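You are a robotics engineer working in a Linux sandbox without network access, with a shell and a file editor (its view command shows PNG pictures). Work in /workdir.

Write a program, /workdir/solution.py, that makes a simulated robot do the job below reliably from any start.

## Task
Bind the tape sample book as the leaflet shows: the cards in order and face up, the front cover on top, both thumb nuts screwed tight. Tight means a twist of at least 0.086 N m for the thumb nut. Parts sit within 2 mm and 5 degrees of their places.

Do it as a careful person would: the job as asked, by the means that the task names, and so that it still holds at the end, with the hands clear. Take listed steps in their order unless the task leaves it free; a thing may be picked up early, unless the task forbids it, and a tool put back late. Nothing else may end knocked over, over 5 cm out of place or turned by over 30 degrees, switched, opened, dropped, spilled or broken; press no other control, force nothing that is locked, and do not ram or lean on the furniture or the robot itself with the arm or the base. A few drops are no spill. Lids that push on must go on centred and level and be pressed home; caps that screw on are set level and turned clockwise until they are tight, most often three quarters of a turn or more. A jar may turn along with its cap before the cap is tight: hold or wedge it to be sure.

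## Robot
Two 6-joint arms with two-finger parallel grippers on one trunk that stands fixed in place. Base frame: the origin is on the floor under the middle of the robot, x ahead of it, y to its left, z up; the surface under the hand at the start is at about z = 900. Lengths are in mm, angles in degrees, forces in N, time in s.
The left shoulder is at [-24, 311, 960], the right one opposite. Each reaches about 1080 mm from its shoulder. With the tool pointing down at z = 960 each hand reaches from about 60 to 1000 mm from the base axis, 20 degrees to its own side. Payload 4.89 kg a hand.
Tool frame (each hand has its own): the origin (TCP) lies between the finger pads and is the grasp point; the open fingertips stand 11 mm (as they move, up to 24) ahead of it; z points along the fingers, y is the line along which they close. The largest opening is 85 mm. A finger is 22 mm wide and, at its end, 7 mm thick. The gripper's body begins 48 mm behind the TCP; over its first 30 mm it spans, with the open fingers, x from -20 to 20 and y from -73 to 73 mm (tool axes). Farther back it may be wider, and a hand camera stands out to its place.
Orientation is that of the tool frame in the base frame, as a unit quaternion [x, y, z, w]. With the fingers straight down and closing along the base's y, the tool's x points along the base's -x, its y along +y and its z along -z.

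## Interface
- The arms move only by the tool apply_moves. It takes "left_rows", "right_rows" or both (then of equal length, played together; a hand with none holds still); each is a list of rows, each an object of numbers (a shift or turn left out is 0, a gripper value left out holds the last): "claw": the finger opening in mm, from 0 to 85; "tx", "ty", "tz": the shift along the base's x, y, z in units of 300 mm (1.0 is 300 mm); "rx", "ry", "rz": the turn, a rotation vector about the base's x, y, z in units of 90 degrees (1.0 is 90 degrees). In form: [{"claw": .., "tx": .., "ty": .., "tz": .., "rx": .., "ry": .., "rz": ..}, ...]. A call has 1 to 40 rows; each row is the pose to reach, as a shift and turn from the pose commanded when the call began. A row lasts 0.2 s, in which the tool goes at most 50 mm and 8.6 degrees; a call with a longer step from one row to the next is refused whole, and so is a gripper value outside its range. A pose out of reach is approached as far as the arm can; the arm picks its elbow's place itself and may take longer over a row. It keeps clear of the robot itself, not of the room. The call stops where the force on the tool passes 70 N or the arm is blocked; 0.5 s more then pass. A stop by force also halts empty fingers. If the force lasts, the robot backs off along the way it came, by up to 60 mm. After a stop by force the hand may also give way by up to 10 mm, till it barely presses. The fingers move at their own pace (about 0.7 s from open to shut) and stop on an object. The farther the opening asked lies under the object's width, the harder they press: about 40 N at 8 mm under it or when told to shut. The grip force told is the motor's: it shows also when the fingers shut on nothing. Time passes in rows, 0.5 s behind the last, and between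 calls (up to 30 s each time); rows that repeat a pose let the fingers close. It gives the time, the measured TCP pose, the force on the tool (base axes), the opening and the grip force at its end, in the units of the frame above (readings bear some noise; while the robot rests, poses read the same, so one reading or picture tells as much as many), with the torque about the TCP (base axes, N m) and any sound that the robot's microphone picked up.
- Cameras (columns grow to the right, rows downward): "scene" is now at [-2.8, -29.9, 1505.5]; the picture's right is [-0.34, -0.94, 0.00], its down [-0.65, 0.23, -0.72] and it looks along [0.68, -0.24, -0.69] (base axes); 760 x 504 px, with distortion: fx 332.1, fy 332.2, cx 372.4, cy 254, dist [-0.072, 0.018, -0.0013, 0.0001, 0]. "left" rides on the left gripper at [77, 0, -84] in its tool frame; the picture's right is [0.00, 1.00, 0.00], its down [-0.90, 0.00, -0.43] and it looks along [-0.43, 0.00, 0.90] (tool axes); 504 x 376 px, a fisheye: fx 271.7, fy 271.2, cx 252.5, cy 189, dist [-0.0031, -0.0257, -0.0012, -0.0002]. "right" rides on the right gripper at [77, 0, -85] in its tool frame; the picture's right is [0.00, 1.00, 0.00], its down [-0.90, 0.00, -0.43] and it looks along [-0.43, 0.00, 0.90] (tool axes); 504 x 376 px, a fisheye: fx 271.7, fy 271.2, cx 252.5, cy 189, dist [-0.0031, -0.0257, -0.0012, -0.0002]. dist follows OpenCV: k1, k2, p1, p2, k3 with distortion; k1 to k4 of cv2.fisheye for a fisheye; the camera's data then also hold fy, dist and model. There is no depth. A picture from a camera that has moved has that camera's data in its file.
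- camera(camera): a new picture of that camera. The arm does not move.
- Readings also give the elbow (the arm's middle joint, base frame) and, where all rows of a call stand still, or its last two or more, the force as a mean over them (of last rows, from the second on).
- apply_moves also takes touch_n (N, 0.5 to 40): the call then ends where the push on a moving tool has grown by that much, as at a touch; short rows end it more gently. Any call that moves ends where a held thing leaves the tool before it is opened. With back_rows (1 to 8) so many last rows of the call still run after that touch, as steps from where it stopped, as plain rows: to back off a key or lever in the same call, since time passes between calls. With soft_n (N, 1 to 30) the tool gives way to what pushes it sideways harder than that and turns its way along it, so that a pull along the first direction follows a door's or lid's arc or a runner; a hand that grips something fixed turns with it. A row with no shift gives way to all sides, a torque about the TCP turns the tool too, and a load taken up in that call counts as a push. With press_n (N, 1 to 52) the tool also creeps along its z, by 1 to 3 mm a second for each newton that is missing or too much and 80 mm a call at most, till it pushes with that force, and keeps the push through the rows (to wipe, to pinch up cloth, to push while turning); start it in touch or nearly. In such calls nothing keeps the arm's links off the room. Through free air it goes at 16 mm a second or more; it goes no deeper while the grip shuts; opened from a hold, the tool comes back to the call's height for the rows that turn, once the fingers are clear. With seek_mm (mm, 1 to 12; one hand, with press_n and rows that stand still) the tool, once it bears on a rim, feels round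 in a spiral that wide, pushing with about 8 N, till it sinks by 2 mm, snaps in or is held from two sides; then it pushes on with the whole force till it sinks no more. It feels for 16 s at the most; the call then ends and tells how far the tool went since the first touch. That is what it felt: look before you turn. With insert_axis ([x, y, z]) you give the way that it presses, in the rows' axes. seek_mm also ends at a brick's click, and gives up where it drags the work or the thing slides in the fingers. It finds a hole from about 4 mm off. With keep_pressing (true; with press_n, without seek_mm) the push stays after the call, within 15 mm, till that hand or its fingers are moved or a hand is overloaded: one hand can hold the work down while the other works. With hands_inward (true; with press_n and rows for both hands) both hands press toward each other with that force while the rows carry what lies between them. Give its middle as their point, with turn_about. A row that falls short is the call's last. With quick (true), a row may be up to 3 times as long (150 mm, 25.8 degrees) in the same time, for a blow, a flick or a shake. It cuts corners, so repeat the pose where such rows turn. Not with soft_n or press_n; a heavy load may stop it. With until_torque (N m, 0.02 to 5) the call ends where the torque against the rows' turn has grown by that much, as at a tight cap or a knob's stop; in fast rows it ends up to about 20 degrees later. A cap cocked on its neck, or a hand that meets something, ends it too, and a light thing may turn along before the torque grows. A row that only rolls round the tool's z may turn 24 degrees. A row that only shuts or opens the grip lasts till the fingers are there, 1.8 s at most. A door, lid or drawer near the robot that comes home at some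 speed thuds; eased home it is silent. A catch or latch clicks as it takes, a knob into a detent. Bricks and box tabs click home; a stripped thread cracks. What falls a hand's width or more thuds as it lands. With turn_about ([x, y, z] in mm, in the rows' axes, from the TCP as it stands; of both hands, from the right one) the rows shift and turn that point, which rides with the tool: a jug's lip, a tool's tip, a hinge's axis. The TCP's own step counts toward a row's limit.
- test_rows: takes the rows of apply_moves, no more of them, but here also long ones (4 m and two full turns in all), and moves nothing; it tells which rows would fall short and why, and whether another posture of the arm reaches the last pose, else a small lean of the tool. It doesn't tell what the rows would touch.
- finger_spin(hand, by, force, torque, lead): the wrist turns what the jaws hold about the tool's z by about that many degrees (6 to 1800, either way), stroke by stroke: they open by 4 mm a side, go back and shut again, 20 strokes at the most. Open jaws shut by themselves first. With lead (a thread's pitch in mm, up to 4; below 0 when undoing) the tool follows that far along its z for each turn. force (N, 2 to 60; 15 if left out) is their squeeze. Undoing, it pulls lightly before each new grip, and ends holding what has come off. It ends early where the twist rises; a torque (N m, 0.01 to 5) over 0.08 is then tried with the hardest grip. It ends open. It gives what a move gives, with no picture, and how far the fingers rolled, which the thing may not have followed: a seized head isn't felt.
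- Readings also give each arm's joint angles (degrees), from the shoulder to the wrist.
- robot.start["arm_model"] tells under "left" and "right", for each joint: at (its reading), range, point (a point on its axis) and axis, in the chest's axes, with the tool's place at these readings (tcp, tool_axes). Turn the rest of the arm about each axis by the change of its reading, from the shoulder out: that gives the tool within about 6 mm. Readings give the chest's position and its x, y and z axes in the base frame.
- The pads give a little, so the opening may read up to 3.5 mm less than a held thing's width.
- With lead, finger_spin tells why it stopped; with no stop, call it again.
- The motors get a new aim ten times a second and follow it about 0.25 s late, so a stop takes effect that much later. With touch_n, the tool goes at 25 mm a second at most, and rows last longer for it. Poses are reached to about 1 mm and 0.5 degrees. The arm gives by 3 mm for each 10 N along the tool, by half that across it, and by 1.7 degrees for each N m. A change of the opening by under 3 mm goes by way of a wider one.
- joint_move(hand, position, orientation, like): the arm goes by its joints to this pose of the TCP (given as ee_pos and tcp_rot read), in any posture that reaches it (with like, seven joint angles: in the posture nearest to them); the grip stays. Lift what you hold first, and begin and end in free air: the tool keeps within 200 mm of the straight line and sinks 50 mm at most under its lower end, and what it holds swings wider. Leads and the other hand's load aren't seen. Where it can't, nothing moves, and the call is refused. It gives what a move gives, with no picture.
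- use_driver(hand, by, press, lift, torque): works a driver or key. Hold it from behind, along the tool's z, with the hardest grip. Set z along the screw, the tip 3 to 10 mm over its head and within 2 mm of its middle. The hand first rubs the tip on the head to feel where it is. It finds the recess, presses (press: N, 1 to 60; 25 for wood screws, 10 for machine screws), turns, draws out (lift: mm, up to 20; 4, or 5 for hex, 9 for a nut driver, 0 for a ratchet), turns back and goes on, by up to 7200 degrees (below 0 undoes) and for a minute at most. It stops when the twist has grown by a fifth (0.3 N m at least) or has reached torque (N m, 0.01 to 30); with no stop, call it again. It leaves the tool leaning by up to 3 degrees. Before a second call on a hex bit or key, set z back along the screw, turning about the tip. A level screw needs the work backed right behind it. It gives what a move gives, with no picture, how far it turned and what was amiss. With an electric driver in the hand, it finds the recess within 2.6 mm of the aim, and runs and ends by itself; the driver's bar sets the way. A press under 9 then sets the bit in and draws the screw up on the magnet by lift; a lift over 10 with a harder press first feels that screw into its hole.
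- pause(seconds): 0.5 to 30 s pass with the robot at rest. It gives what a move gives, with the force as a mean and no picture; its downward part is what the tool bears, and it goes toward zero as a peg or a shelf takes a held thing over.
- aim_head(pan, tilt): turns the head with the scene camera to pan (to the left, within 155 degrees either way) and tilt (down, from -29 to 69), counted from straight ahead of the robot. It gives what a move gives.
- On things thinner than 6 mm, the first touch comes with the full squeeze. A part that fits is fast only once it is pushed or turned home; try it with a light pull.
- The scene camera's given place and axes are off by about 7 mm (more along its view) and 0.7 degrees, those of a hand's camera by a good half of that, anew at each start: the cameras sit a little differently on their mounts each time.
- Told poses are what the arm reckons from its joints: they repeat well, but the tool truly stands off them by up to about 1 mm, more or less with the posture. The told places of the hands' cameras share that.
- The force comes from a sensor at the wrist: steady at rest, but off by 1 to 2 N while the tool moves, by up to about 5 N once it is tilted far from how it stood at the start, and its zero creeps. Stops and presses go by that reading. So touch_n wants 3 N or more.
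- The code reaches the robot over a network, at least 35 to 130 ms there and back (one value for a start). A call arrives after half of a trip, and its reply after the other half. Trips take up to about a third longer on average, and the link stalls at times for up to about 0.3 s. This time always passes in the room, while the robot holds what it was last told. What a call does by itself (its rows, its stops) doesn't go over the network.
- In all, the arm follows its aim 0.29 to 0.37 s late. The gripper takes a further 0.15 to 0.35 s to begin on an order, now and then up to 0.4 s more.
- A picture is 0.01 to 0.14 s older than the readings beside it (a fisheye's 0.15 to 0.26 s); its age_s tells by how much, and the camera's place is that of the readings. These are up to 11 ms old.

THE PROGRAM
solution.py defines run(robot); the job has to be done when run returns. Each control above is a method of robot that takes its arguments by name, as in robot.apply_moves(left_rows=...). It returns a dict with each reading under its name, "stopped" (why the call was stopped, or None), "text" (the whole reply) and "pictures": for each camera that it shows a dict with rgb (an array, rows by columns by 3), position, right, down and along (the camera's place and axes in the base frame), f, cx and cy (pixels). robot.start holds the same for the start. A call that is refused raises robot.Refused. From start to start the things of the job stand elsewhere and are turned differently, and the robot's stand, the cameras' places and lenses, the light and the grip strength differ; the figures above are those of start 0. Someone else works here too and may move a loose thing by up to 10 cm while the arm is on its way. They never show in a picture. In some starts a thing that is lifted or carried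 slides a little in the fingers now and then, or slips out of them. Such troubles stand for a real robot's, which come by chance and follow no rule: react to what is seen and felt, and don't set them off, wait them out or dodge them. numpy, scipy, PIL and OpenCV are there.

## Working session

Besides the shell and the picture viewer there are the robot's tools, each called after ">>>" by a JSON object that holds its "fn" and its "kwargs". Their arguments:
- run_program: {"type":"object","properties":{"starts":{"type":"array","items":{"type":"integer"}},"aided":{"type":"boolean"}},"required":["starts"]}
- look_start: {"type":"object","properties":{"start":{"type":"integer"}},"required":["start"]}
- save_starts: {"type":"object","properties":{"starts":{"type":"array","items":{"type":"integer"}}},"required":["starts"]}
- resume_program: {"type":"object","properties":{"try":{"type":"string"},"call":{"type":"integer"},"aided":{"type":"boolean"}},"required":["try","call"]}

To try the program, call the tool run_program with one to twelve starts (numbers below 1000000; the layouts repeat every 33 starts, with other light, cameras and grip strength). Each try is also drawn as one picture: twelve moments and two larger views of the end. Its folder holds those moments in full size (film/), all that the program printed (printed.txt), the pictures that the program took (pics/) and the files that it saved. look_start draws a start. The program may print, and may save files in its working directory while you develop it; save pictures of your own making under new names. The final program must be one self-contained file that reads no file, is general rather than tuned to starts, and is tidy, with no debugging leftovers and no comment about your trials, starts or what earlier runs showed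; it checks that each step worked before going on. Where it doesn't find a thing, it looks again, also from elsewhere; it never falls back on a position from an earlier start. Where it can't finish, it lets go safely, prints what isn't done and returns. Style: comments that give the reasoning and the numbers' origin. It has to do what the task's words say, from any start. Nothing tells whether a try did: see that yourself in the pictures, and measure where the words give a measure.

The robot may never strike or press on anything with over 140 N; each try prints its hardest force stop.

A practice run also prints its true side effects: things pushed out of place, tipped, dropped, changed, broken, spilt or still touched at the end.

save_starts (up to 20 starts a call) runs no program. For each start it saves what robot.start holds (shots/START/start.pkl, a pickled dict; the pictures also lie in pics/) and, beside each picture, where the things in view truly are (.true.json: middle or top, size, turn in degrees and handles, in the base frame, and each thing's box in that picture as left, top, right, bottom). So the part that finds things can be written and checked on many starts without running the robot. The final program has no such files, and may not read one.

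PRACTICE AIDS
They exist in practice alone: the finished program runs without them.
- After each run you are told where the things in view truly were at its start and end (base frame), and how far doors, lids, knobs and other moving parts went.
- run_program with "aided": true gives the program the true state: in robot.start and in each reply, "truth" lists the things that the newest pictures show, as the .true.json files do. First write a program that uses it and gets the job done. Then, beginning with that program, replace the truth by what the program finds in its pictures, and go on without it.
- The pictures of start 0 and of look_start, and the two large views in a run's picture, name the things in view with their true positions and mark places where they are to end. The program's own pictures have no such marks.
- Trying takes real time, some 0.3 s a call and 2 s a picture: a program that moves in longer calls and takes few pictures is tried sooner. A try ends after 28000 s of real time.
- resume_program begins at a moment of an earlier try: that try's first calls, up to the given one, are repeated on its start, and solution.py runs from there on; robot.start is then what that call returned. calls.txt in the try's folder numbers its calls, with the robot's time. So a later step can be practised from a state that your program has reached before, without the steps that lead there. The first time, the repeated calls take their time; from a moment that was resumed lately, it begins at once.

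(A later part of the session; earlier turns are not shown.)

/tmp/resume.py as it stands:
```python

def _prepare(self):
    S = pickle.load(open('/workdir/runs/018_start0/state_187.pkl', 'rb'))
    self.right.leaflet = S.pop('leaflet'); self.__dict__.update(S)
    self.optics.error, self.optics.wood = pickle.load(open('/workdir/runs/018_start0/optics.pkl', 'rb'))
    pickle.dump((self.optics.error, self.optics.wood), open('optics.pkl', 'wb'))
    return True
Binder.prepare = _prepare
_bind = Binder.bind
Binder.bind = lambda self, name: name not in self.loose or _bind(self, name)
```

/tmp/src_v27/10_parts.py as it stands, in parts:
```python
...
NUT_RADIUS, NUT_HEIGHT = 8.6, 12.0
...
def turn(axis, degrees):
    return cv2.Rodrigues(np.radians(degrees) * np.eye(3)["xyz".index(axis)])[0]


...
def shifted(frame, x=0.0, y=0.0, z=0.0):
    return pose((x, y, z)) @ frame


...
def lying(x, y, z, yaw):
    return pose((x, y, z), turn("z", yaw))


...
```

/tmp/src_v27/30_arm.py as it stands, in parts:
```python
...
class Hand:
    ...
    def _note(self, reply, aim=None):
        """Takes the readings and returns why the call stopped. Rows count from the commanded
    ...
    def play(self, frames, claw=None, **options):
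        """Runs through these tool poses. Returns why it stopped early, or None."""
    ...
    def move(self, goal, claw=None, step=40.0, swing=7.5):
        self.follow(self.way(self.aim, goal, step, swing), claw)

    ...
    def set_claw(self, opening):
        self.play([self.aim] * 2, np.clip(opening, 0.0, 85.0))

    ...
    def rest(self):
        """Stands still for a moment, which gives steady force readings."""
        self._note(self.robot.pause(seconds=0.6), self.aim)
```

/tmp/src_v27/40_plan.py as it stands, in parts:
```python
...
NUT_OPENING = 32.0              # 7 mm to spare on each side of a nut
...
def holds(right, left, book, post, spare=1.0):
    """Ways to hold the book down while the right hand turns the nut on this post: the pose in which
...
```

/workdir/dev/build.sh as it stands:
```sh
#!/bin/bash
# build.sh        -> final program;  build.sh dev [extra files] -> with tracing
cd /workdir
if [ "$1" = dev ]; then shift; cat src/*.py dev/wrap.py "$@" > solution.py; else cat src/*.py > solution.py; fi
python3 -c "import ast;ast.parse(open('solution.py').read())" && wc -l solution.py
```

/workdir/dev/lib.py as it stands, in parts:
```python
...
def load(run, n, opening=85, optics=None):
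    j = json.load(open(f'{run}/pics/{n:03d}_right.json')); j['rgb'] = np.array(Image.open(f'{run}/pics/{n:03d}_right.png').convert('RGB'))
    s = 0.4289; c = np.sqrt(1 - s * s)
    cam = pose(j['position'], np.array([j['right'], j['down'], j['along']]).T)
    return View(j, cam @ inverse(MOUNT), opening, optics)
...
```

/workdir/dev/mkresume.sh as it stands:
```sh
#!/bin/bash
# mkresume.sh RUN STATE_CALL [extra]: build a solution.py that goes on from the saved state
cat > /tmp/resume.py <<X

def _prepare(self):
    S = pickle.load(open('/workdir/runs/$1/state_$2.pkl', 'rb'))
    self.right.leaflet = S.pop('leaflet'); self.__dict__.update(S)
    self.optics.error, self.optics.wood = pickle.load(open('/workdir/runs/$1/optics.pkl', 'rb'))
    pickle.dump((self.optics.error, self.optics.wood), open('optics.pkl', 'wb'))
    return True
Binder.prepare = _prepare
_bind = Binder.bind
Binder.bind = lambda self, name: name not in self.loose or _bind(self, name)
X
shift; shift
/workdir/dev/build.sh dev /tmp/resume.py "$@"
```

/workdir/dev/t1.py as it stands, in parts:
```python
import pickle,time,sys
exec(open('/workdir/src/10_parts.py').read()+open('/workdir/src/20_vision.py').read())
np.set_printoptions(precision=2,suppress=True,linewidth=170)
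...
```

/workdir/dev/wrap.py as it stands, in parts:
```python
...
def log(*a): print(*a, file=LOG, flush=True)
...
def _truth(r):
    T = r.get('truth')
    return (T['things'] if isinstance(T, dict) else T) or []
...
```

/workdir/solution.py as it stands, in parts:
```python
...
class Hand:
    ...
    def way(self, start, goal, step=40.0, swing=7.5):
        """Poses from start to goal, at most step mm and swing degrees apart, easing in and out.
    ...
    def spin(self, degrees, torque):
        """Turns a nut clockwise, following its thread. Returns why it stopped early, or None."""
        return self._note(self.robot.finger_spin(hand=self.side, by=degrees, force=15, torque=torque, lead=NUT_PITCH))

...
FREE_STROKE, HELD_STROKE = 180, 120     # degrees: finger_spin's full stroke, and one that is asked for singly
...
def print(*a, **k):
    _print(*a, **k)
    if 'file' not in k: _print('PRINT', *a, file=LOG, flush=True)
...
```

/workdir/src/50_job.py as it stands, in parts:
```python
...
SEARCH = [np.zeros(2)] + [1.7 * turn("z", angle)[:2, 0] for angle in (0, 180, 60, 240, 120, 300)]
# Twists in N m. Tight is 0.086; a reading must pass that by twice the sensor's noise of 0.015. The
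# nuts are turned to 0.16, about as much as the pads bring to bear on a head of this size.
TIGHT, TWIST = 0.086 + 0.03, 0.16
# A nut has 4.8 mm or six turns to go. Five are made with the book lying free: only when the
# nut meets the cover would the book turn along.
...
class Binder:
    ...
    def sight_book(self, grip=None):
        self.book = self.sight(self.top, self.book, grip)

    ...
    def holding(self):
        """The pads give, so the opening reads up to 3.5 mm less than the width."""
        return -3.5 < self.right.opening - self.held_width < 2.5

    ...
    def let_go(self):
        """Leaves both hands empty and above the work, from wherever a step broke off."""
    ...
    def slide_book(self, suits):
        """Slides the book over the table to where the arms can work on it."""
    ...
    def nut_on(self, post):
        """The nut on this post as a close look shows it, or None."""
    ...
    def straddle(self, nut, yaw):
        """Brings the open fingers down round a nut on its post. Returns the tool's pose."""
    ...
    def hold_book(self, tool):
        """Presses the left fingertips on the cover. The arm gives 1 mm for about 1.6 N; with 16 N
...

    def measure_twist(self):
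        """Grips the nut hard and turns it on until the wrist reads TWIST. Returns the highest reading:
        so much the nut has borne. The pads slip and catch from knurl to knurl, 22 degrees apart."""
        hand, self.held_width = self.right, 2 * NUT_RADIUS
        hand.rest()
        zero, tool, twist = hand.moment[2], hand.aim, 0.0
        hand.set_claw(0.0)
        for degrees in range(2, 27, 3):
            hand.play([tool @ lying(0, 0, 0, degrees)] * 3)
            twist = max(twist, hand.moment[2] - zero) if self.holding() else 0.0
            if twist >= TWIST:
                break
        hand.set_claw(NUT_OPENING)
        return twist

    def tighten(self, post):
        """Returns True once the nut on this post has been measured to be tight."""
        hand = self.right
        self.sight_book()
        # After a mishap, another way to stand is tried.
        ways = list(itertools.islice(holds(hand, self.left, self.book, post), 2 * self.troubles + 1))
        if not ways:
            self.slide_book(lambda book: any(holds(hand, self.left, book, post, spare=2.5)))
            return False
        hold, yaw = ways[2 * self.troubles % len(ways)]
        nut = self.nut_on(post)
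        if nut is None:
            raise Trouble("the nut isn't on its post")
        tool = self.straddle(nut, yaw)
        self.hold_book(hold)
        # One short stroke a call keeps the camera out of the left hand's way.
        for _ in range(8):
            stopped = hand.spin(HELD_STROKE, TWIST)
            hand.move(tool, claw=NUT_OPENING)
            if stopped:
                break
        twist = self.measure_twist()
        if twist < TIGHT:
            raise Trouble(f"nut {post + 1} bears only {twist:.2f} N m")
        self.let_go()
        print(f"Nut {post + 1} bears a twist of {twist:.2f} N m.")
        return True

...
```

```bash
cd /workdir; cat > /tmp/exp.py <<'X'

def _tighten(self, post):
    hand = self.right
    self.sight_book()
    ways = list(itertools.islice(holds(hand, self.left, self.book, post), 1))
    if not ways:
        self.slide_book(lambda book: any(holds(hand, self.left, book, post, spare=2.5)))
        return False
    hold, yaw = ways[0]
    nut = self.nut_on(post)
    tool = self.straddle(nut, yaw)
    self.hold_book(hold)
    def state(tag):
        r = self.robot.camera(camera='right'); T = _truth(r)
        log('EXP', tag, [(t['centre'], t['yaw']) for t in T if t['name'] in ('thumb nut', 'front cover')])
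    def sweep(t, tag):
        hand.move(t, claw=NUT_OPENING); hand.rest(); zero = hand.moment[2]
        hand.set_claw(0); ff = self.robot.last['right_finger_force'], hand.opening
        out = []
        for d in range(2, 27, 3):
            hand.play([t @ lying(0, 0, 0, d)] * 5); out.append(round(hand.moment[2] - zero, 2))
        hand.set_claw(NUT_OPENING); hand.move(tool, claw=NUT_OPENING)
        log('EXP', tag, ff, out, np.mean(out)); state(tag)
    def spins(force, count, torque=0.16):
        for k in range(count):
            r = self.robot.finger_spin(hand='right', by=120, force=force, torque=torque, lead=0.8)
            log('EXP spin', force, r['stopped'], '|', r['text'][-350:].replace('\n', ' / ') if k == 0 or r['stopped'] else '')
            hand._note(r); hand.move(tool, claw=NUT_OPENING)
            if r['stopped']: break
        state('spin %s' % force)
    state('start')
    if post == 0:
        spins(15, 4)
        sweep(tool, 'base')
        sweep(shifted(tool, z=4.0), 'high')
        sweep(shifted(tool, z=-2.0), 'low')
        spins(60, 2)
        hand.rest(); zero = hand.moment[2]; hand.set_claw(0)
        s = hand.play([tool @ lying(0, 0, 0, d) for d in (20, 40, 60, 80, 100)], until_torque=0.16)
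        log('EXP fast', s, hand.moment[2] - zero)
        hand.set_claw(NUT_OPENING); hand.move(tool, claw=NUT_OPENING); state('fast')
    else:
        spins(60, 6)
        sweep(tool, 'base')
        spins(60, 1, 0.3)
    self.let_go()
    return True
Binder.tighten = _tighten
Binder.start_nut = lambda self, post: True
X
dev/mkresume.sh 027_start2021 304 /tmp/exp.py; sed -n 300,308p runs/027_start2021/calls.txt | cut -c1-200; sed -n 476,484p runs/027_start2021/log.txt | cut -c1-200
```

```text
1873 solution.py
300 765.7 s apply_moves
301 765.8 s camera
302 770.6 s apply_moves
303 773.2 s apply_moves
304 773.2 s camera
305 778.0 s apply_moves
306 780.3 s apply_moves
307 780.4 s camera
308 781.6 s apply_moves
      Fit close_look front [ 580.82 -306.54  929.28] yaw -23.29 tilt 0.48 share 0.83 [22, 17, 33, 42]
      Fit settled front [ 580.82 -306.53  929.25] yaw -23.28 tilt 0.43 share 0.83 [22, 17, 33, 42]
302 t771 R apply travel<look_from<look_at_nut<nut_on [698.2, -310.4, 975.8] F [-0.1, 0.8, -1.3] Mz 0.01 w 85.3 j -2.2 -55.8  
303 t773 R apply travel<look_from<look_at_nut<nut_on [698.2, -310.4, 975.9] F [0.1, 0.6, -1.3] Mz 0.01 w 85.3 j -2.2 -1.9  
304 camera look<look_from<look_at_nut<nut_on 85
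      NutFit nut_on [ 633.25 -311.33  930.5 ] share 1.00 True
STEP tighten 0
305 t778 R apply travel<look_from<close_look<sight [581.4, -306.7, 976.5] F [0.0, 0.5, -1.2] Mz 0.01 w 85.3 j -2.3 -110.6  
306 t780 R apply travel<look_from<close_look<sight [581.0, -306.5, 976.1] F [0.4, 0.9, -1.3] Mz 0.01 w 85.3 j -2.2 -158.9  
```

>>> {"fn": "resume_program", "kwargs": {"try": "027_start2021", "call": 304, "aided": true}}

```text
start 2021: the program ran to its end; ended at 1240 s after 185 calls; force stops 0; side effects: none; picture: runs/028_start2021/film.png
truly, at the start (base frame, mm): back cover middle [581.0, -307.0, 918.0], turned -6.0 degrees; red swatch card middle [376.0, -212.0, 915.0], turned -175.0 degrees; orange swatch card middle [839.0, -285.0, 915.0], turned -171.0 degrees; yellow swatch card middle [392.0, -387.0, 915.0], turned -175.0 degrees; green swatch card middle [812.0, -112.0, 915.0], turned -171.0 degrees; blue swatch card middle [369.0, -124.0, 915.0], turned -175.0 degrees; purple swatch card middle [853.0, -372.0, 915.0], turned -171.0 degrees; pink swatch card middle [384.0, -299.0, 915.0], turned -175.0 degrees; front cover middle [826.0, -202.0, 916.0], turned -171.0 degrees; thumb nut middle [620.0, -204.0, 906.0], turned -143.0 degrees; thumb nut middle [565.0, -134.0, 906.0], turned -165.0 degrees; sample book leaflet middle [640.0, -544.0, 1033.0], turned 180.0 degrees; card rest middle [380.0, -256.0, 907.0], turned -175.0 degrees; top drawer middle [550.0, -275.0, 779.0], slid to 0.0 (shut 0.0, open 475.0)
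truly, at the end (base frame, mm): back cover middle [577.0, -299.0, 918.0], turned -8.0 degrees; red swatch card middle [577.0, -303.0, 905.0], turned -8.0 degrees; orange swatch card middle [576.0, -302.0, 908.0], turned -8.0 degrees; yellow swatch card middle [577.0, -302.0, 911.0], turned -8.0 degrees; green swatch card middle [577.0, -302.0, 914.0], turned -7.0 degrees; blue swatch card middle [577.0, -302.0, 917.0], turned -8.0 degrees; purple swatch card middle [577.0, -302.0, 920.0], turned -8.0 degrees; pink swatch card middle [577.0, -302.0, 923.0], turned -8.0 degrees; front cover middle [578.0, -299.0, 927.0], turned -8.0 degrees; thumb nut middle [530.0, -275.0, 935.0], turned -116.0 degrees; thumb nut middle [629.0, -288.0, 935.0], turned -135.0 degrees; sample book leaflet middle [640.0, -544.0, 1033.0], turned 180.0 degrees; card rest middle [832.0, -243.0, 907.0], turned -171.0 degrees; card rest middle [380.0, -256.0, 907.0], turned -175.0 degrees; top drawer middle [550.0, -275.0, 779.0], slid to 0.0 (shut 0.0, open 475.0)
truly, parts that move: top drawer slides from 0 (shut) to 475 (open) mm: 0 at the start, 0 to 0 on the way, 0 at the end; second drawer slides from 0 (shut) to 475 (open) mm: 0 at the start, 0 to 0 on the way, 0 at the end
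The book is bound and both nuts are tight.
```

```bash
cd /workdir; grep -n "EXP\|STEP\|PRINT" runs/028_start2021/log.txt | cut -c1-620
```

```text
1:STEP _prepare
2:STEP <lambda> red
3:STEP <lambda> orange
4:STEP <lambda> yellow
5:STEP <lambda> green
6:STEP <lambda> blue
7:STEP <lambda> purple
8:STEP <lambda> pink
9:STEP <lambda> front
10:STEP <lambda> 0
11:STEP <lambda> 1
12:STEP _tighten 0
106:EXP start [([578.0, -302.0, 927.0], 37.0), ([527.0, -318.0, 935.0], -85.0), ([607.0, -258.0, 935.0], -104.0)]
108:EXP spin 15 None | t_moment: [-0.1, 0.07, 0.02] / right_grip_width: 27.5 / right_finger_force: 0.1 / right_joint angles: [-3.8, 2.0, 0.0, 116.4, 118.3, 90.2, 26.0] / right_elbow: [75.1, -413.9, 1384.8] / chest position: [-0.4, 0.1, 960.1] / chest axes: [[1.0, 0.0, 0.0005], [0.0, 1.0, -0.0002], [-0.0005, 0.0002, 1.0]] / head pan, tilt: [-26.8, 47.9] / fingers rolled: 120.0 / strokes: 2
111:EXP spin 15 None | 
114:EXP spin 15 None | 
117:EXP spin 15 None | 
120:EXP spin 15 [([578.0, -302.0, 927.0], 37.0), ([527.0, -318.0, 935.0], -66.0), ([607.0, -258.0, 935.0], -104.0)]
135:EXP base (19.4, 17.7) [0.06, 0.04, 0.09, 0.11, 0.12, 0.1, 0.09, 0.05, 0.0] 0.07333333333333333
137:EXP base [([578.0, -302.0, 927.0], 37.0), ([528.0, -318.0, 935.0], -66.0), ([607.0, -258.0, 935.0], -104.0)]
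152:EXP high (20.0, 17.7) [0.05, 0.06, 0.1, 0.14, 0.15, 0.15, 0.15, 0.16, 0.13] 0.1211111111111111
154:EXP high [([578.0, -302.0, 927.0], 37.0), ([528.0, -318.0, 935.0], -71.0), ([607.0, -258.0, 935.0], -104.0)]
169:EXP low (20.0, 17.7) [0.08, 0.08, 0.05, 0.07, 0.06, 0.1, 0.08, 0.1, 0.08] 0.07777777777777778
171:EXP low [([578.0, -302.0, 927.0], 37.0), ([528.0, -318.0, 935.0], -71.0), ([607.0, -258.0, 935.0], -104.0)]
173:EXP spin 60 None | _moment: [-0.08, 0.05, 0.02] / right_grip_width: 26.7 / right_finger_force: 0.0 / right_joint angles: [-4.0, 2.0, 0.0, 116.4, 118.4, 90.0, 26.3] / right_elbow: [74.9, -414.0, 1385.0] / chest position: [-0.4, 0.1, 960.1] / chest axes: [[1.0, 0.0, 0.0004], [0.0, 1.0, -0.0002], [-0.0004, 0.0002, 1.0]] / head pan, tilt: [-26.8, 47.9] / fingers rolled: 120.0 / strokes: 2
176:EXP spin 60 None | 
179:EXP spin 60 [([578.0, -301.0, 927.0], 37.0), ([527.0, -318.0, 935.0], -71.0), ([608.0, -258.0, 935.0], -104.0)]
183:EXP fast None 0.060000000000000005
187:EXP fast [([578.0, -301.0, 927.0], 37.0), ([527.0, -318.0, 935.0], -71.0), ([608.0, -258.0, 935.0], -104.0)]
196:STEP _tighten 1
246:EXP start [([578.0, -298.0, 927.0], -7.0), ([530.0, -275.0, 935.0], -116.0), ([629.0, -288.0, 935.0], -148.0)]
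248:EXP spin 60 None | _moment: [-0.09, 0.08, 0.0] / right_grip_width: 27.5 / right_finger_force: 0.0 / right_joint angles: [-0.3, 15.9, 0.0, 99.8, 115.6, 89.8, 29.4] / right_elbow: [177.0, -414.0, 1369.0] / chest position: [-0.2, 0.1, 960.1] / chest axes: [[1.0, 0.0, 0.0003], [0.0, 1.0, -0.0002], [-0.0003, 0.0002, 1.0]] / head pan, tilt: [-26.8, 47.9] / fingers rolled: 120.0 / strokes: 2
251:EXP spin 60 None | 
254:EXP spin 60 None | 
257:EXP spin 60 None | 
260:EXP spin 60 None | 
263:EXP spin 60 None | 
266:EXP spin 60 [([578.0, -298.0, 927.0], -7.0), ([530.0, -275.0, 935.0], -116.0), ([629.0, -288.0, 935.0], -134.0)]
281:EXP base (20.1, 17.7) [0.05, 0.04, 0.02, 0.05, 0.07, 0.07, 0.07, 0.08, 0.03] 0.053333333333333344
283:EXP base [([578.0, -299.0, 927.0], -8.0), ([530.0, -275.0, 935.0], -116.0), ([629.0, -288.0, 935.0], -134.0)]
285:EXP spin 60 None | moment: [-0.04, 0.07, 0.01] / right_grip_width: 27.5 / right_finger_force: 0.0 / right_joint angles: [-0.3, 16.0, 0.0, 99.8, 115.7, 90.1, 29.8] / right_elbow: [176.9, -414.0, 1368.9] / chest position: [-0.2, 0.1, 960.1] / chest axes: [[1.0, 0.0, 0.0003], [0.0, 1.0, -0.0002], [-0.0003, 0.0002, 1.0]] / head pan, tilt: [-26.8, 47.9] / fingers rolled: 120.0 / strokes: 2
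288:EXP spin 60 [([578.0, -299.0, 927.0], -8.0), ([530.0, -275.0, 935.0], -116.0), ([629.0, -288.0, 935.0], -135.0)]
299:PRINT The book is bound and both nuts are tight.
```

```bash
cd /workdir; cat src/20_vision.py | sed -n 270,535p; grep -h "bears a twist" runs/02[0-7]*/printed.txt | awk '{print $7}' | sort | uniq -c
```

```text
            soft = max(0.4, search / 3)

            def residuals(v):
                miss = np.concatenate([edges.misses(guess @ nudge(v), v[6]) for edges in self.edges])
                # Cauchy's loss keeps false edges from pulling; half a pixel is the noise.
                return np.r_[np.sign(miss) * soft * np.sqrt(np.log1p((miss / soft) ** 2)) / 0.5, v / spread]

            values = least_squares(residuals, values, max_nfev=15).x
            self.frame = guess @ nudge(values)
        close = [np.abs(edges.misses(self.frame, values[6])) < 1.0 for edges in self.edges]
        normals = np.concatenate([edges.normals[c] for edges, c in zip(self.edges, close)])
        self.share = len(normals) / max(1, sum(edges.visible for edges in self.edges))
        self.sides = [int((normals @ n > 0.5).sum()) for n in ((1, 0, 0), (-1, 0, 0), (0, 1, 0), (0, -1, 0))]
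        # Most of what is in view must agree. Three sides fix the place; with all four, it is this sheet whole.
        self.good = self.share > 0.55 and min(max(self.sides[:2]), *self.sides[2:]) >= 4
        self.whole = self.good and min(self.sides) >= 4


def print_contrast(view, layer, frame, xs):
    """By how much layer is higher near a sheet's fore-edge than near its spine, over these xs.
    The print lies off the middle, so it shows thus only on the right face, rightly turned."""
    fore, spine = (place(frame, grid(xs, side * np.arange(12.0, 19.0, 2.0))) for side in (-1, 1))
    steps = sample(layer, view.project(fore)).mean(0) - sample(layer, view.project(spine)).mean(0)
    steps = steps[view.shows(fore).all(0) & view.shows(spine).all(0)]
    return float(np.median(steps)) if len(steps) >= 4 else np.nan


def tab_evidence(view, name, frame):
    """How likely the place of this card's index tab has the card's colour; a half if it is hidden."""
    points = place(frame, grid(TAB_X[name] + np.arange(-5.0, 5.1, 2.5), -HALF_WIDTH - np.arange(2.5, 5.0)))
    return float(sample(view.chance(name), view.project(points)).mean()) if view.shows(points).all() else 0.5


def post_evidence(view, frame):
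    """The share of the posts' length that differs from what lies beside it in the picture."""
    hits = []
    for foot in place(frame, POSTS):
        axis = np.array([(foot[0], foot[1], z) for z in np.arange(TABLE_Z + 8, POST_TOP, 2.0)])
        aside = np.cross(foot - view.eye(), (0, 0, 1))
        aside *= 5.5 / (np.linalg.norm(aside) + 1e-9)
        middle, left, right = (sample(view.logs, view.project(axis + s * aside)) for s in (0, -1, 1))
        odd = np.minimum(np.linalg.norm(middle - left, axis=1), np.linalg.norm(middle - right, axis=1))
        hits.extend(odd[view.shows(axis)] > 0.2)
    return float(np.mean(hits)) if hits else 0.0


HALF_TURN = pose(axes=turn("z", 180))


def identify(view, name, frame):
    """frame turned so that its y points to the spine, if the sheet there is this one, face up."""
    lightness = view.logs.min(axis=2)
    paleness = lightness - view.logs.max(axis=2)        # which shade doesn't change
    middle, ends = np.arange(-35.0, 36.0, 2.5), np.r_[-66.0:-53.0:2.0, 54.0:67.0:2.0]
    for side in (frame, frame @ HALF_TURN):
        light = print_contrast(view, lightness, side, middle)
        # The front cover's white label (a contrast of 1 and more) leaves its ends bare.
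        label = light - print_contrast(view, lightness, side, ends)
        if name == "front":
            matches = light > 0.7 and label > 0.5
        elif name == "back":
            # It is plain (a contrast within 0.1) and bears the posts.
            matches = abs(light) < 0.25 and post_evidence(view, side) > max(0.6, post_evidence(view, side @ HALF_TURN) + 0.25)
        else:
            # A card's print pales it by 0.08 (pink) and more, all along.
            matches = (print_contrast(view, paleness, side, middle) > 0.04 and tab_evidence(view, name, side) > 0.35
                       and (name != "blue" or label < 0.4))
        if matches:
            return side
    return None


# A sheet that has fallen may lean on a rail, the book or the posts: its tilts about x and y, degrees.
LEANS = [(0, 0, 0), (20, 0, 0), (-20, 0, 0), (0, 12, 0), (0, -12, 0), (45, 0, 0), (-45, 0, 0)]


def find_sheet(views, name, window, heights, leans=LEANS[:1]):
    """The pose of this sheet within window, lying face up at about one of the heights, or None."""
    guesses = [guess for z in heights for guess in rough_sheets(views, name, window, z, 4 if name in BLUISH else 2)]
    for lean, guess in itertools.product(leans, guesses):
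        # The view that shows most of the sheet, and most steeply, is the one to trust.
        rim = place(guess, outline(name)[0])
        ranked = sorted(views, key=lambda v: np.linalg.norm(v.eye() - guess[:3, 3]) / (v.shows(rim).mean() + 0.01) ** 3)
        for view in ranked[:2]:
            fit = Fit([view], name, guess @ nudge(np.r_[0.0, 0.0, 0.0, lean]), reach=10.0 if any(lean) else 7.0)
            frame = identify(view, name, fit.frame) if fit.whole else None
            if frame is not None:
                fit = Fit([view], name, frame, reach=2.0)
                if fit.whole:
                    return fit.frame
    return None


def calibrate(optics, views, sheets):
    """Sets the camera's error from views of sheets (name: rough pose) that lie still and level.
    Turning the hand between views shows where the camera sits about the tool's axis; the
    sheets' known size and height give the rest. Returns the mean miss in pixels."""
    sightings = []
    for (name, frame), view in itertools.product(sheets.items(), views):
        if view.shows(place(frame, outline(name)[0])).mean() > 0.7:
            fit = Fit([view], name, frame, slack=(4.0, 1.0), reach=9.0)
            if fit.whole:
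                sightings.append((list(sheets).index(name), fit.edges[0]))
    frames = list(sheets.values())
    # Expected errors: the mount's as told, the lens's a guess. Each sheet may shift and turn.
    spread = np.r_[4, 4, 4, 0.4, 0.4, 0.4, 0.4, 0.2, 1, 1, np.tile([20, 20, 0.2, 5, 0.5], len(frames))]

    def misses(values):
        moved = [(f @ lying(*v[:4]), v[4]) for f, v in zip(frames, values[10:].reshape(-1, 5))]
        return np.concatenate([edges.misses(*moved[i], values[:10]) for i, edges in sightings])

    if len(sightings) < 4:
        return np.inf
    values = np.r_[optics.error, np.zeros(5 * len(frames))]
    for soft in (3.0, 0.5):
        # Neighbouring edge points err together, so they count as if their noise were 2 pixels.
        values = least_squares(lambda v: np.r_[misses(v), 2.0 * v / spread], values, loss="soft_l1", f_scale=soft,
                               x_scale=spread, max_nfev=25).x
    optics.error = values[:10]
    return float(np.abs(misses(values)).mean())


def find_leaflet(views, window):
    """The line (y, x from, x to) on which the leaflet stands within window, or None. It is an A3
    sheet, 420 mm long, that faces left: paper lies behind that line, and none before or beside it."""
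    step, half = 3.0, 210.0
    xs, ys = np.arange(window[0] - 100, window[1] + 100, step), np.arange(window[2], window[3], step)
    # Blown-out paper could as well be blown-out wood, so a chance of 0.3 already counts as paper.
    paper = from_above(views, lambda view: np.minimum(view.chance("grey") / 0.3, 1.0), grid(xs, ys, TABLE_Z))
    cell = grid(np.arange(-240.0, 241.0, step), np.arange(-36.0, 37.0, step))
    best, best_score = None, 0.4
    for yaw in np.arange(-4.0, 4.1, 1.0):
        along, before, _ = np.moveaxis(cell @ turn("z", yaw), -1, 0)
        near = np.abs(before) < 15.0
        sheet = near & (before < 0) & (np.abs(along) < half)
        bare = near & ~sheet
        score = cv2.filter2D(paper, -1, (sheet / sheet.sum() - bare / bare.sum()).astype(np.float32))
        row, column = np.unravel_index(score.argmax(), score.shape)
        if score.max() > best_score:
            # If it stands askew, its nearer end counts. The 8 mm allow for the camera's error.
            y = ys[row] + half * abs(np.sin(np.radians(yaw))) + 8.0
            best, best_score = (y, xs[column] - half - 8.0, xs[column] + half + 8.0), score.max()
    return best


# --------------------------------------------------------------------------
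# Finding nuts. A nut's frame lies in the middle of its underside, z up.
# --------------------------------------------------------------------------
CIRCLE = np.array([turn("z", angle)[:, 0] for angle in range(0, 360, 6)])
NUT_HEAD = np.vstack([NUT_RADIUS * CIRCLE + (0, 0, z) for z in (COLLAR_HEIGHT, NUT_HEIGHT)])
NUT_COLLAR = np.vstack([COLLAR_RADIUS * CIRCLE + (0, 0, z) for z in (0, COLLAR_HEIGHT)])


def nut_points(frame):
    return place(frame, np.vstack([NUT_HEAD[::5], NUT_COLLAR[::5]]))


def brass(view):
    """Brass is a deeper yellow than the wood, by 0.2 to 0.6 on this scale."""
    off, _ = view.off("wood")
    return 0.5 * off[..., 0] - off[..., 1]


def oddness(view):
    """From 0 to 1, how much each pixel differs from the wood's hue or from the lightness round it.
    A glare may give a nut's top the wood's hue, but then it is bright, and its flank is dark."""
    lightness = np.clip((view.logs[..., 2] + 3.0) * 75.0, 0, 255).astype(np.uint8)
    contrast = (lightness.astype(np.float32) - cv2.medianBlur(lightness, 31)) / 75.0
    return np.minimum(np.hypot(brass(view), contrast) / 0.3, 1.0)


def rough_nuts(views, window, z):
    """Places within window where a disc of a nut's size stands out on the table or the cover
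    (at height z), the clearest first. A nut scores 0.4 and more."""
    step, rim = 1.5, 21.0
    points = grid(np.arange(window[0] - rim, window[1] + rim, step), np.arange(window[2] - rim, window[3] + rim, step), z + 9.0)
    layer = from_above(views, oddness if z == TABLE_Z else lambda view: np.clip(brass(view) / 0.3, 0, 1), points)
    radius = np.linalg.norm(grid(np.arange(-rim, rim + 1, step), np.arange(-rim, rim + 1, step)), axis=-1)
    disc, ring = radius < NUT_RADIUS + 1.5, (radius > NUT_RADIUS + 5.5) & (radius < NUT_RADIUS + 11.5)
    inner = (slice(int(rim / step), -int(rim / step)),) * 2
    score = cv2.filter2D(layer, -1, (disc / disc.sum() - ring / ring.sum()).astype(np.float32))[inner].copy()
    found = []
    while score.max() > 0.25:
        row, column = np.unravel_index(score.argmax(), score.shape)
        found.append(lying(*points[inner][row, column, :2], z, 0.0))
        cv2.circle(score, (int(column), int(row)), int(16 / step), -1.0, -1)
    return found


class NutFit:
    """A nut's place fitted to its head's silhouette in one view. Its height and tilt stay as guessed."""

    def __init__(self, view, guess, reach):
        normals, image, self.frame = CIRCLE[:, :2], brass(view), guess
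        for search in (reach, reach / 2, 1.2, 1.2):
            # The silhouette's point for each direction in the picture is the farthest of both rims.
            pixels = view.project(place(self.frame, NUT_HEAD))
            pixels = pixels[(normals @ pixels.T).argmax(1)]
            middle, *moved = view.project(place(self.frame, (0, 0, NUT_HEIGHT / 2)) + np.eye(3, k=-1))
            per_mm = (np.array(moved) - middle).T
            limit = search * np.linalg.norm(per_mm, axis=0).mean()
            offsets = np.arange(-limit, limit + 0.01, 0.25)

            def profile(layer, shift):
                return sample(layer, pixels[:, None] + (offsets + shift)[:, None] * normals[:, None])

            fall = profile(image, -1.0) + profile(image, -2.0) - profile(image, 1.0) - profile(image, 2.0)
            shown = sample(view.free, pixels[None])[0] > 0.99
            fall *= profile(view.free, 2.0) > 0.99
            offset, found = offsets[fall.argmax(1)], shown & (fall.max(1) > 0.12)
            # Unknowns: the shift in x and y, and the swell by blur (pixels, hardly one).
            rows = np.column_stack([normals @ per_mm, np.ones(len(normals))])
            values = least_squares(lambda v: np.r_[(rows @ v - offset)[found], v * (0.02, 0.02, 3.0)], np.zeros(3),
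                                   loss="cauchy", f_scale=max(0.6, limit / 4)).x
            self.frame = shifted(self.frame, *values[:2])
        agree = found & (np.abs(rows @ values - offset) < 1.2)
        self.share = agree.sum() / max(shown.sum(), 1)
        self.good = agree.sum() >= 12 and self.share > 0.6


def is_upright(view, nut):
    """In a slanting view the closed top of a standing nut is smooth: its lightness strays from an
    even slope by 0.01. The hole, the collar or the knurls make that 0.07 and more."""
    spots = np.vstack([radius * CIRCLE[::2] for radius in np.arange(0.5, 5.0, 0.75)])
    lightness = sample(view.logs[..., 1], view.project(place(nut, spots + (0, 0, NUT_HEIGHT)))[None])[0]
    slope = np.column_stack([spots[:, :2], np.ones(len(spots))])
    return (lightness - slope @ np.linalg.lstsq(slope, lightness, rcond=None)[0]).std() < 0.035


def fallen_nut(views, guess):
    """The pose of a nut that has fallen over near guess, or None. It can rest upside down, on its
    side, or on the rims of head and collar; the silhouette that covers the most brass tells which."""
    middle, half, fine = guess[:3, 3] + (0, 0, NUT_HEIGHT / 2), 60, 4
    shifts = grid(np.arange(-14.0, 14.1, 0.5), np.arange(-14.0, 14.1, 0.5))
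    patches = []
    for view in views:
        corner = view.project(middle).round() - half
        pixels = grid(np.arange(2 * half + 1), np.arange(2 * half + 1))[..., :2] + corner
        patch = sample(brass(view), pixels)
        # Shade deepens the wood's hue too, so only what stands out from most of the patch counts.
        patch -= max(np.percentile(patch, 75), 0.0)
        patch /= max(np.percentile(patch[half - 15:half + 16, half - 15:half + 16], 80), 0.15)
        area = (np.linalg.norm(view.eye() - middle) / view.focal[0]) ** 2
        patches.append((corner, (np.clip((patch - 0.35) / 0.2, -1, 1) * sample(view.free, pixels) * area).astype(np.float32)))
    best, best_score = None, 80.0 * len(views)      # square mm; a nut covers 110 to 220
    for tilt, azimuth in [(180, 0), *itertools.product((50, 90), range(0, 360, 10))]:
        axes = turn("z", azimuth) @ turn("y", tilt)
        nut = pose(middle - axes[:, 2] * NUT_HEIGHT / 2, axes)
        nut = shifted(nut, z=guess[2, 3] - nut_points(nut)[:, 2].min())
        score = 0.0
        for view, (corner, patch) in zip(views, patches):
            shape = np.zeros(np.multiply(patch.shape, fine), np.uint8)
            for part in (NUT_HEAD, NUT_COLLAR):
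                pixels = (view.project(place(nut, part)) - corner + 0.5) * fine
                cv2.fillConvexPoly(shape, cv2.convexHull(pixels.astype(np.int32)), 1)
            shape = cv2.resize(shape.astype(np.float32), patch.shape, interpolation=cv2.INTER_AREA)
            covered = cv2.filter2D(patch, -1, shape, borderType=cv2.BORDER_CONSTANT)
            score = score + sample(covered, view.project(middle + shifts) - view.project(middle) + half)
        if score.max() > best_score:
            best, best_score = shifted(nut, *shifts[np.unravel_index(score.argmax(), score.shape)]), score.max()
    return best
      1 0.05
      3 0.06
      1 0.07
      2 0.08
      3 0.09
      4 0.10
      7 0.11
      9 0.12
     10 0.13
      7 0.14
      6 0.15
      8 0.16
      7 0.17
     12 0.18
      2 0.19
      1 0.20
      1 0.22
```

```bash
cd /workdir; python3 - <<'X'
import re
p='src/50_job.py'; s=open(p).read()
old=s[s.index("# Twists in N m."):s.index("# A nut has 4.8 mm")]
new='''# Twists in N m. Tight is 0.086; a reading must pass that by twice the sensor's noise of 0.015, and
# four times is ample. The nuts are turned to 0.16, about as much as the pads bear on such a head.
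TIGHT, AMPLE, TWIST = 0.086 + 0.03, 0.086 + 0.06, 0.16
'''
s=s.replace(old,new)
old=s[s.index("    def measure_twist(self):"):s.index("    def tighten(self, post):")]
new='''    def measure_twist(self, tool):
        """Grips the nut hard from this pose and turns it on until the wrist reads TWIST. Returns the highest
        reading: so much the nut has borne. The pads slip and catch from knurl to knurl, 22 degrees apart."""
        hand, self.held_width = self.right, 2 * NUT_RADIUS
        hand.move(tool, claw=NUT_OPENING)
        hand.rest()
        zero, twist = hand.moment[2], 0.0
        hand.set_claw(0.0)
        for degrees in range(2, 27, 3):
            hand.play([tool @ lying(0, 0, 0, degrees)] * 4)
            twist = max(twist, hand.moment[2] - zero) if self.holding() else 0.0
            if twist >= TWIST:
                break
        hand.set_claw(NUT_OPENING)
        return twist

'''
s=s.replace(old,new)
old=s[s.index("        # One short stroke a call keeps"):s.index("        if twist < TIGHT:")]
new='''        # One short stroke a call keeps the camera out of the left hand's way. Three make the last turn.
        for _ in range(6):
            stopped = hand.spin(HELD_STROKE, TWIST)
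            hand.move(tool, claw=NUT_OPENING)
            if stopped:
                break
        # How soon the pads slip depends on how deep they hold the head: by its upper 5 mm, by 7, or whole.
        twist = 0.0
        for higher in (4.0, 2.0, 0.0):
            twist = max(twist, self.measure_twist(shifted(tool, z=higher)))
            if twist >= AMPLE:
                break
'''
s=s.replace(old,new)
open(p,'w').write(s)
p='src/10_parts.py'; s=open(p).read()
doc='''"""Binds the tape sample book.

The right hand finds the parts with its camera, threads the seven cards and the front cover onto
the back cover's posts in the leaflet's order, and spins the two thumb nuts on. The left hand then
holds the book down while each nut is tightened and its twist is measured at the wrist.

Every step begins with a fresh look and ends only when a picture or a reading shows that it has
worked. So a part that has been moved or dropped is simply looked for and taken again.
Lengths are in mm, angles in degrees, forces in N.
"""
'''
if not s.startswith('"""'): open(p,'w').write(doc+s)
X
dev/build.sh; diff /tmp/src_v27/50_job.py src/50_job.py
python3 - <<'X'
import ast,re,collections
src=open('/workdir/solution.py').read(); t=ast.parse(src)
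names=collections.Counter(re.findall(r'[A-Za-z_][A-Za-z_0-9]*',re.sub(r'#.*','',src)))
defs=[n.name for n in ast.walk(t) if isinstance(n,(ast.FunctionDef,ast.ClassDef))]
defs+=[x.id for n in t.body if isinstance(n,ast.Assign) for tg in n.targets for x in ast.walk(tg) if isinstance(x,ast.Name)]
defs+=[x.attr for x in ast.walk(t) if isinstance(x,ast.Attribute) and isinstance(x.ctx,ast.Store)]
print('used once:',sorted({d for d in defs if names[d]<2}))
print('longest line',max(map(len,src.split('\n'))), sum(len(l)>125 for l in src.split('\n')))
print(re.findall(r'open\(|pickle|truth|start \d|trial',src))
X
ls shots | head -3; ls shots/5 shots/5/pics
```

```text
1757 solution.py
14,16c14,16
< # Twists in N m. Tight is 0.086; a reading must pass that by twice the sensor's noise of 0.015. The
< # nuts are turned to 0.16, about as much as the pads bring to bear on a head of this size.
< TIGHT, TWIST = 0.086 + 0.03, 0.16
---
> # Twists in N m. Tight is 0.086; a reading must pass that by twice the sensor's noise of 0.015, and
> # four times is ample. The nuts are turned to 0.16, about as much as the pads bear on such a head.
> TIGHT, AMPLE, TWIST = 0.086 + 0.03, 0.086 + 0.06, 0.16
555,557c555,557
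<     def measure_twist(self):
<         """Grips the nut hard and turns it on until the wrist reads TWIST. Returns the highest reading:
<         so much the nut has borne. The pads slip and catch from knurl to knurl, 22 degrees apart."""
---
>     def measure_twist(self, tool):
>         """Grips the nut hard from this pose and turns it on until the wrist reads TWIST. Returns the highest
>         reading: so much the nut has borne. The pads slip and catch from knurl to knurl, 22 degrees apart."""
558a559
>         hand.move(tool, claw=NUT_OPENING)
560c561
<         zero, tool, twist = hand.moment[2], hand.aim, 0.0
---
>         zero, twist = hand.moment[2], 0.0
563c564
<             hand.play([tool @ lying(0, 0, 0, degrees)] * 3)
---
>             hand.play([tool @ lying(0, 0, 0, degrees)] * 4)
585,586c586,587
<         # One short stroke a call keeps the camera out of the left hand's way.
<         for _ in range(8):
---
>         # One short stroke a call keeps the camera out of the left hand's way. Three make the last turn.
>         for _ in range(6):
591c592,597
<         twist = self.measure_twist()
---
>         # How soon the pads slip depends on how deep they hold the head: by its upper 5 mm, by 7, or whole.
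>         twist = 0.0
>         for higher in (4.0, 2.0, 0.0):
>             twist = max(twist, self.measure_twist(shifted(tool, z=higher)))
>             if twist >= AMPLE:
>                 break
used once: ['run']
longest line 131 9
[]
0
1
10
shots/5:
pics
start.pkl

shots/5/pics:
000_left.json
000_left.png
000_left.true.json
000_right.json
000_right.png
000_right.true.json
000_scene.json
000_scene.png
000_scene.true.json
```

```bash
cd /workdir; python3 - <<'X'
import json,cv2,numpy as np,glob,pickle
tiles=[]
for s in (11,14,15,17,19,20,22,26,28,31,1003,1020):
    best=None
    for cam in ('right','scene'):
        try: T=json.load(open(f'shots/{s}/pics/000_{cam}.true.json'))
        except Exception: continue
        T=T['things'] if isinstance(T,dict) else T
        for t in T:
            if 'leaflet' in t['name']:
                b=[v for k,v in t.items() if 'box' in k][0]; a=(b[2]-b[0])*(b[3]-b[1])
                if cam=='scene': best=(cam,b)
    im=cv2.imread(f'shots/{s}/pics/000_{best[0]}.png'); l,t,r,b=[int(v) for v in best[1]]
    tiles.append(cv2.resize(im[max(t-3,0):b+3,max(l-3,0):r+3],(380,330),interpolation=cv2.INTER_CUBIC))
cv2.imwrite('/tmp/leaf.png',np.vstack([np.hstack(tiles[i:i+4]) for i in (0,4,8)]))
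X
python3 -c "
print([(3000+i*1,(3000+i)%33) for i in range(0,36)])"
```

```text
[(3000, 30), (3001, 31), (3002, 32), (3003, 0), (3004, 1), (3005, 2), (3006, 3), (3007, 4), (3008, 5), (3009, 6), (3010, 7), (3011, 8), (3012, 9), (3013, 10), (3014, 11), (3015, 12), (3016, 13), (3017, 14), (3018, 15), (3019, 16), (3020, 17), (3021, 18), (3022, 19), (3023, 20), (3024, 21), (3025, 22), (3026, 23), (3027, 24), (3028, 25), (3029, 26), (3030, 27), (3031, 28), (3032, 29), (3033, 30), (3034, 31), (3035, 32)]
```

View /tmp/leaf.png

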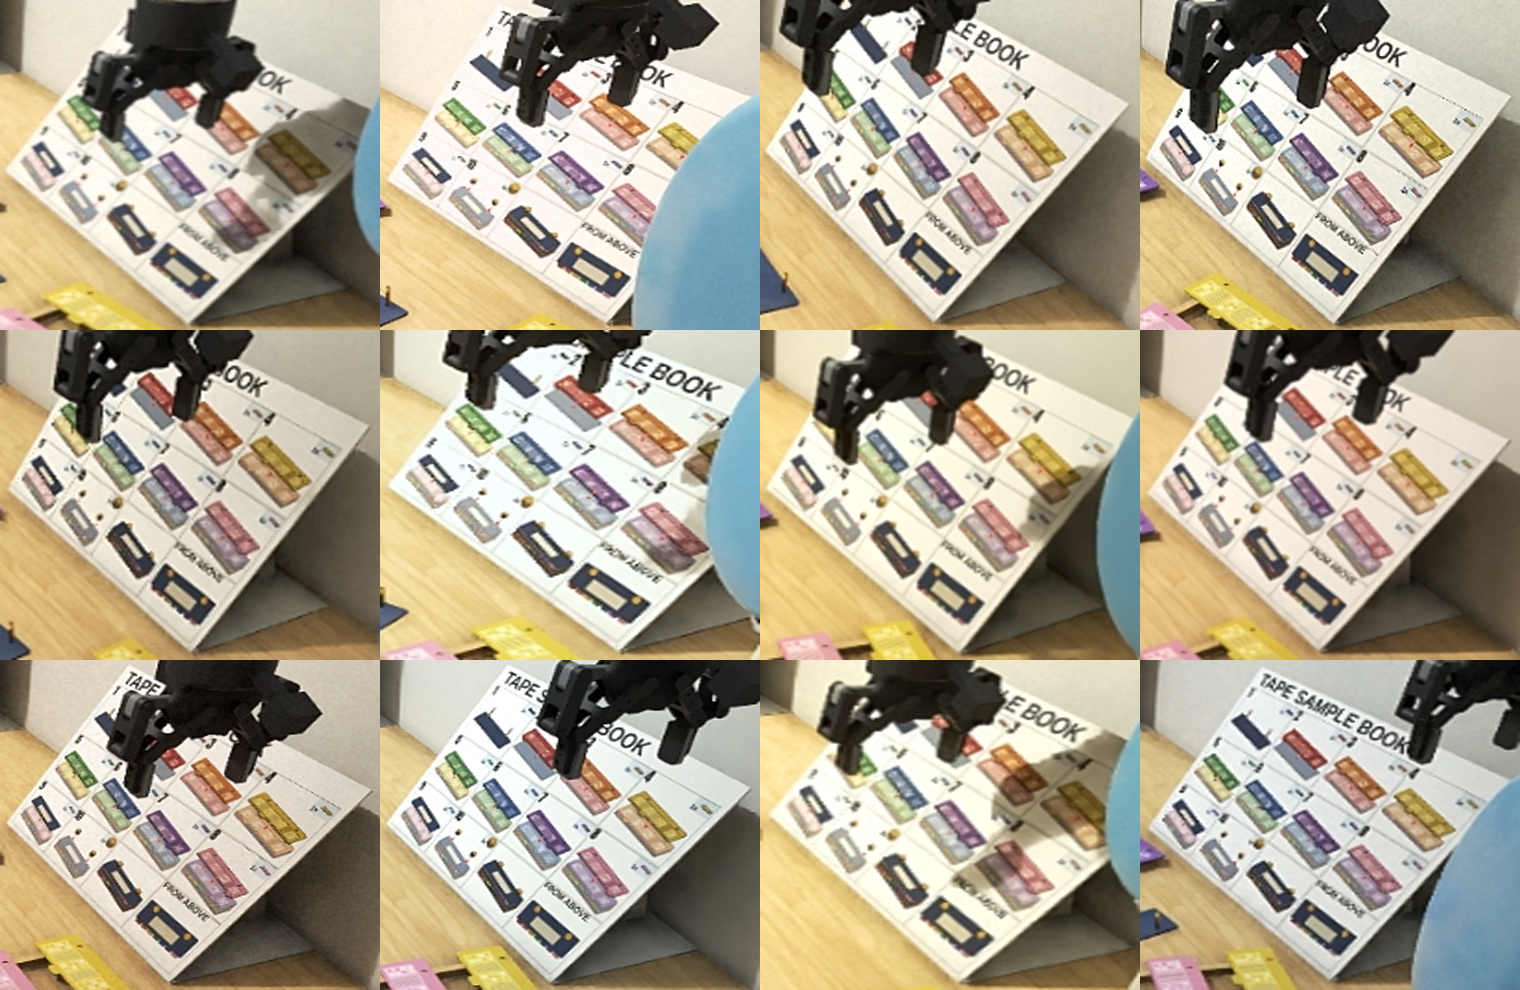

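```bash
cd /workdir; rm -rf /tmp/src_v29; cp -r src /tmp/src_v29; dev/build.sh; cp solution.py /tmp/final_v29.py; python3 -c "
import importlib.util as u; s=u.spec_from_file_location('s','solution.py'); m=u.module_from_spec(s); s.loader.exec_module(m); print(m.TIGHT,m.AMPLE,m.TWIST)"; rm -rf __pycache__
```

```text
1757 solution.py
0.11599999999999999 0.146 0.16
```

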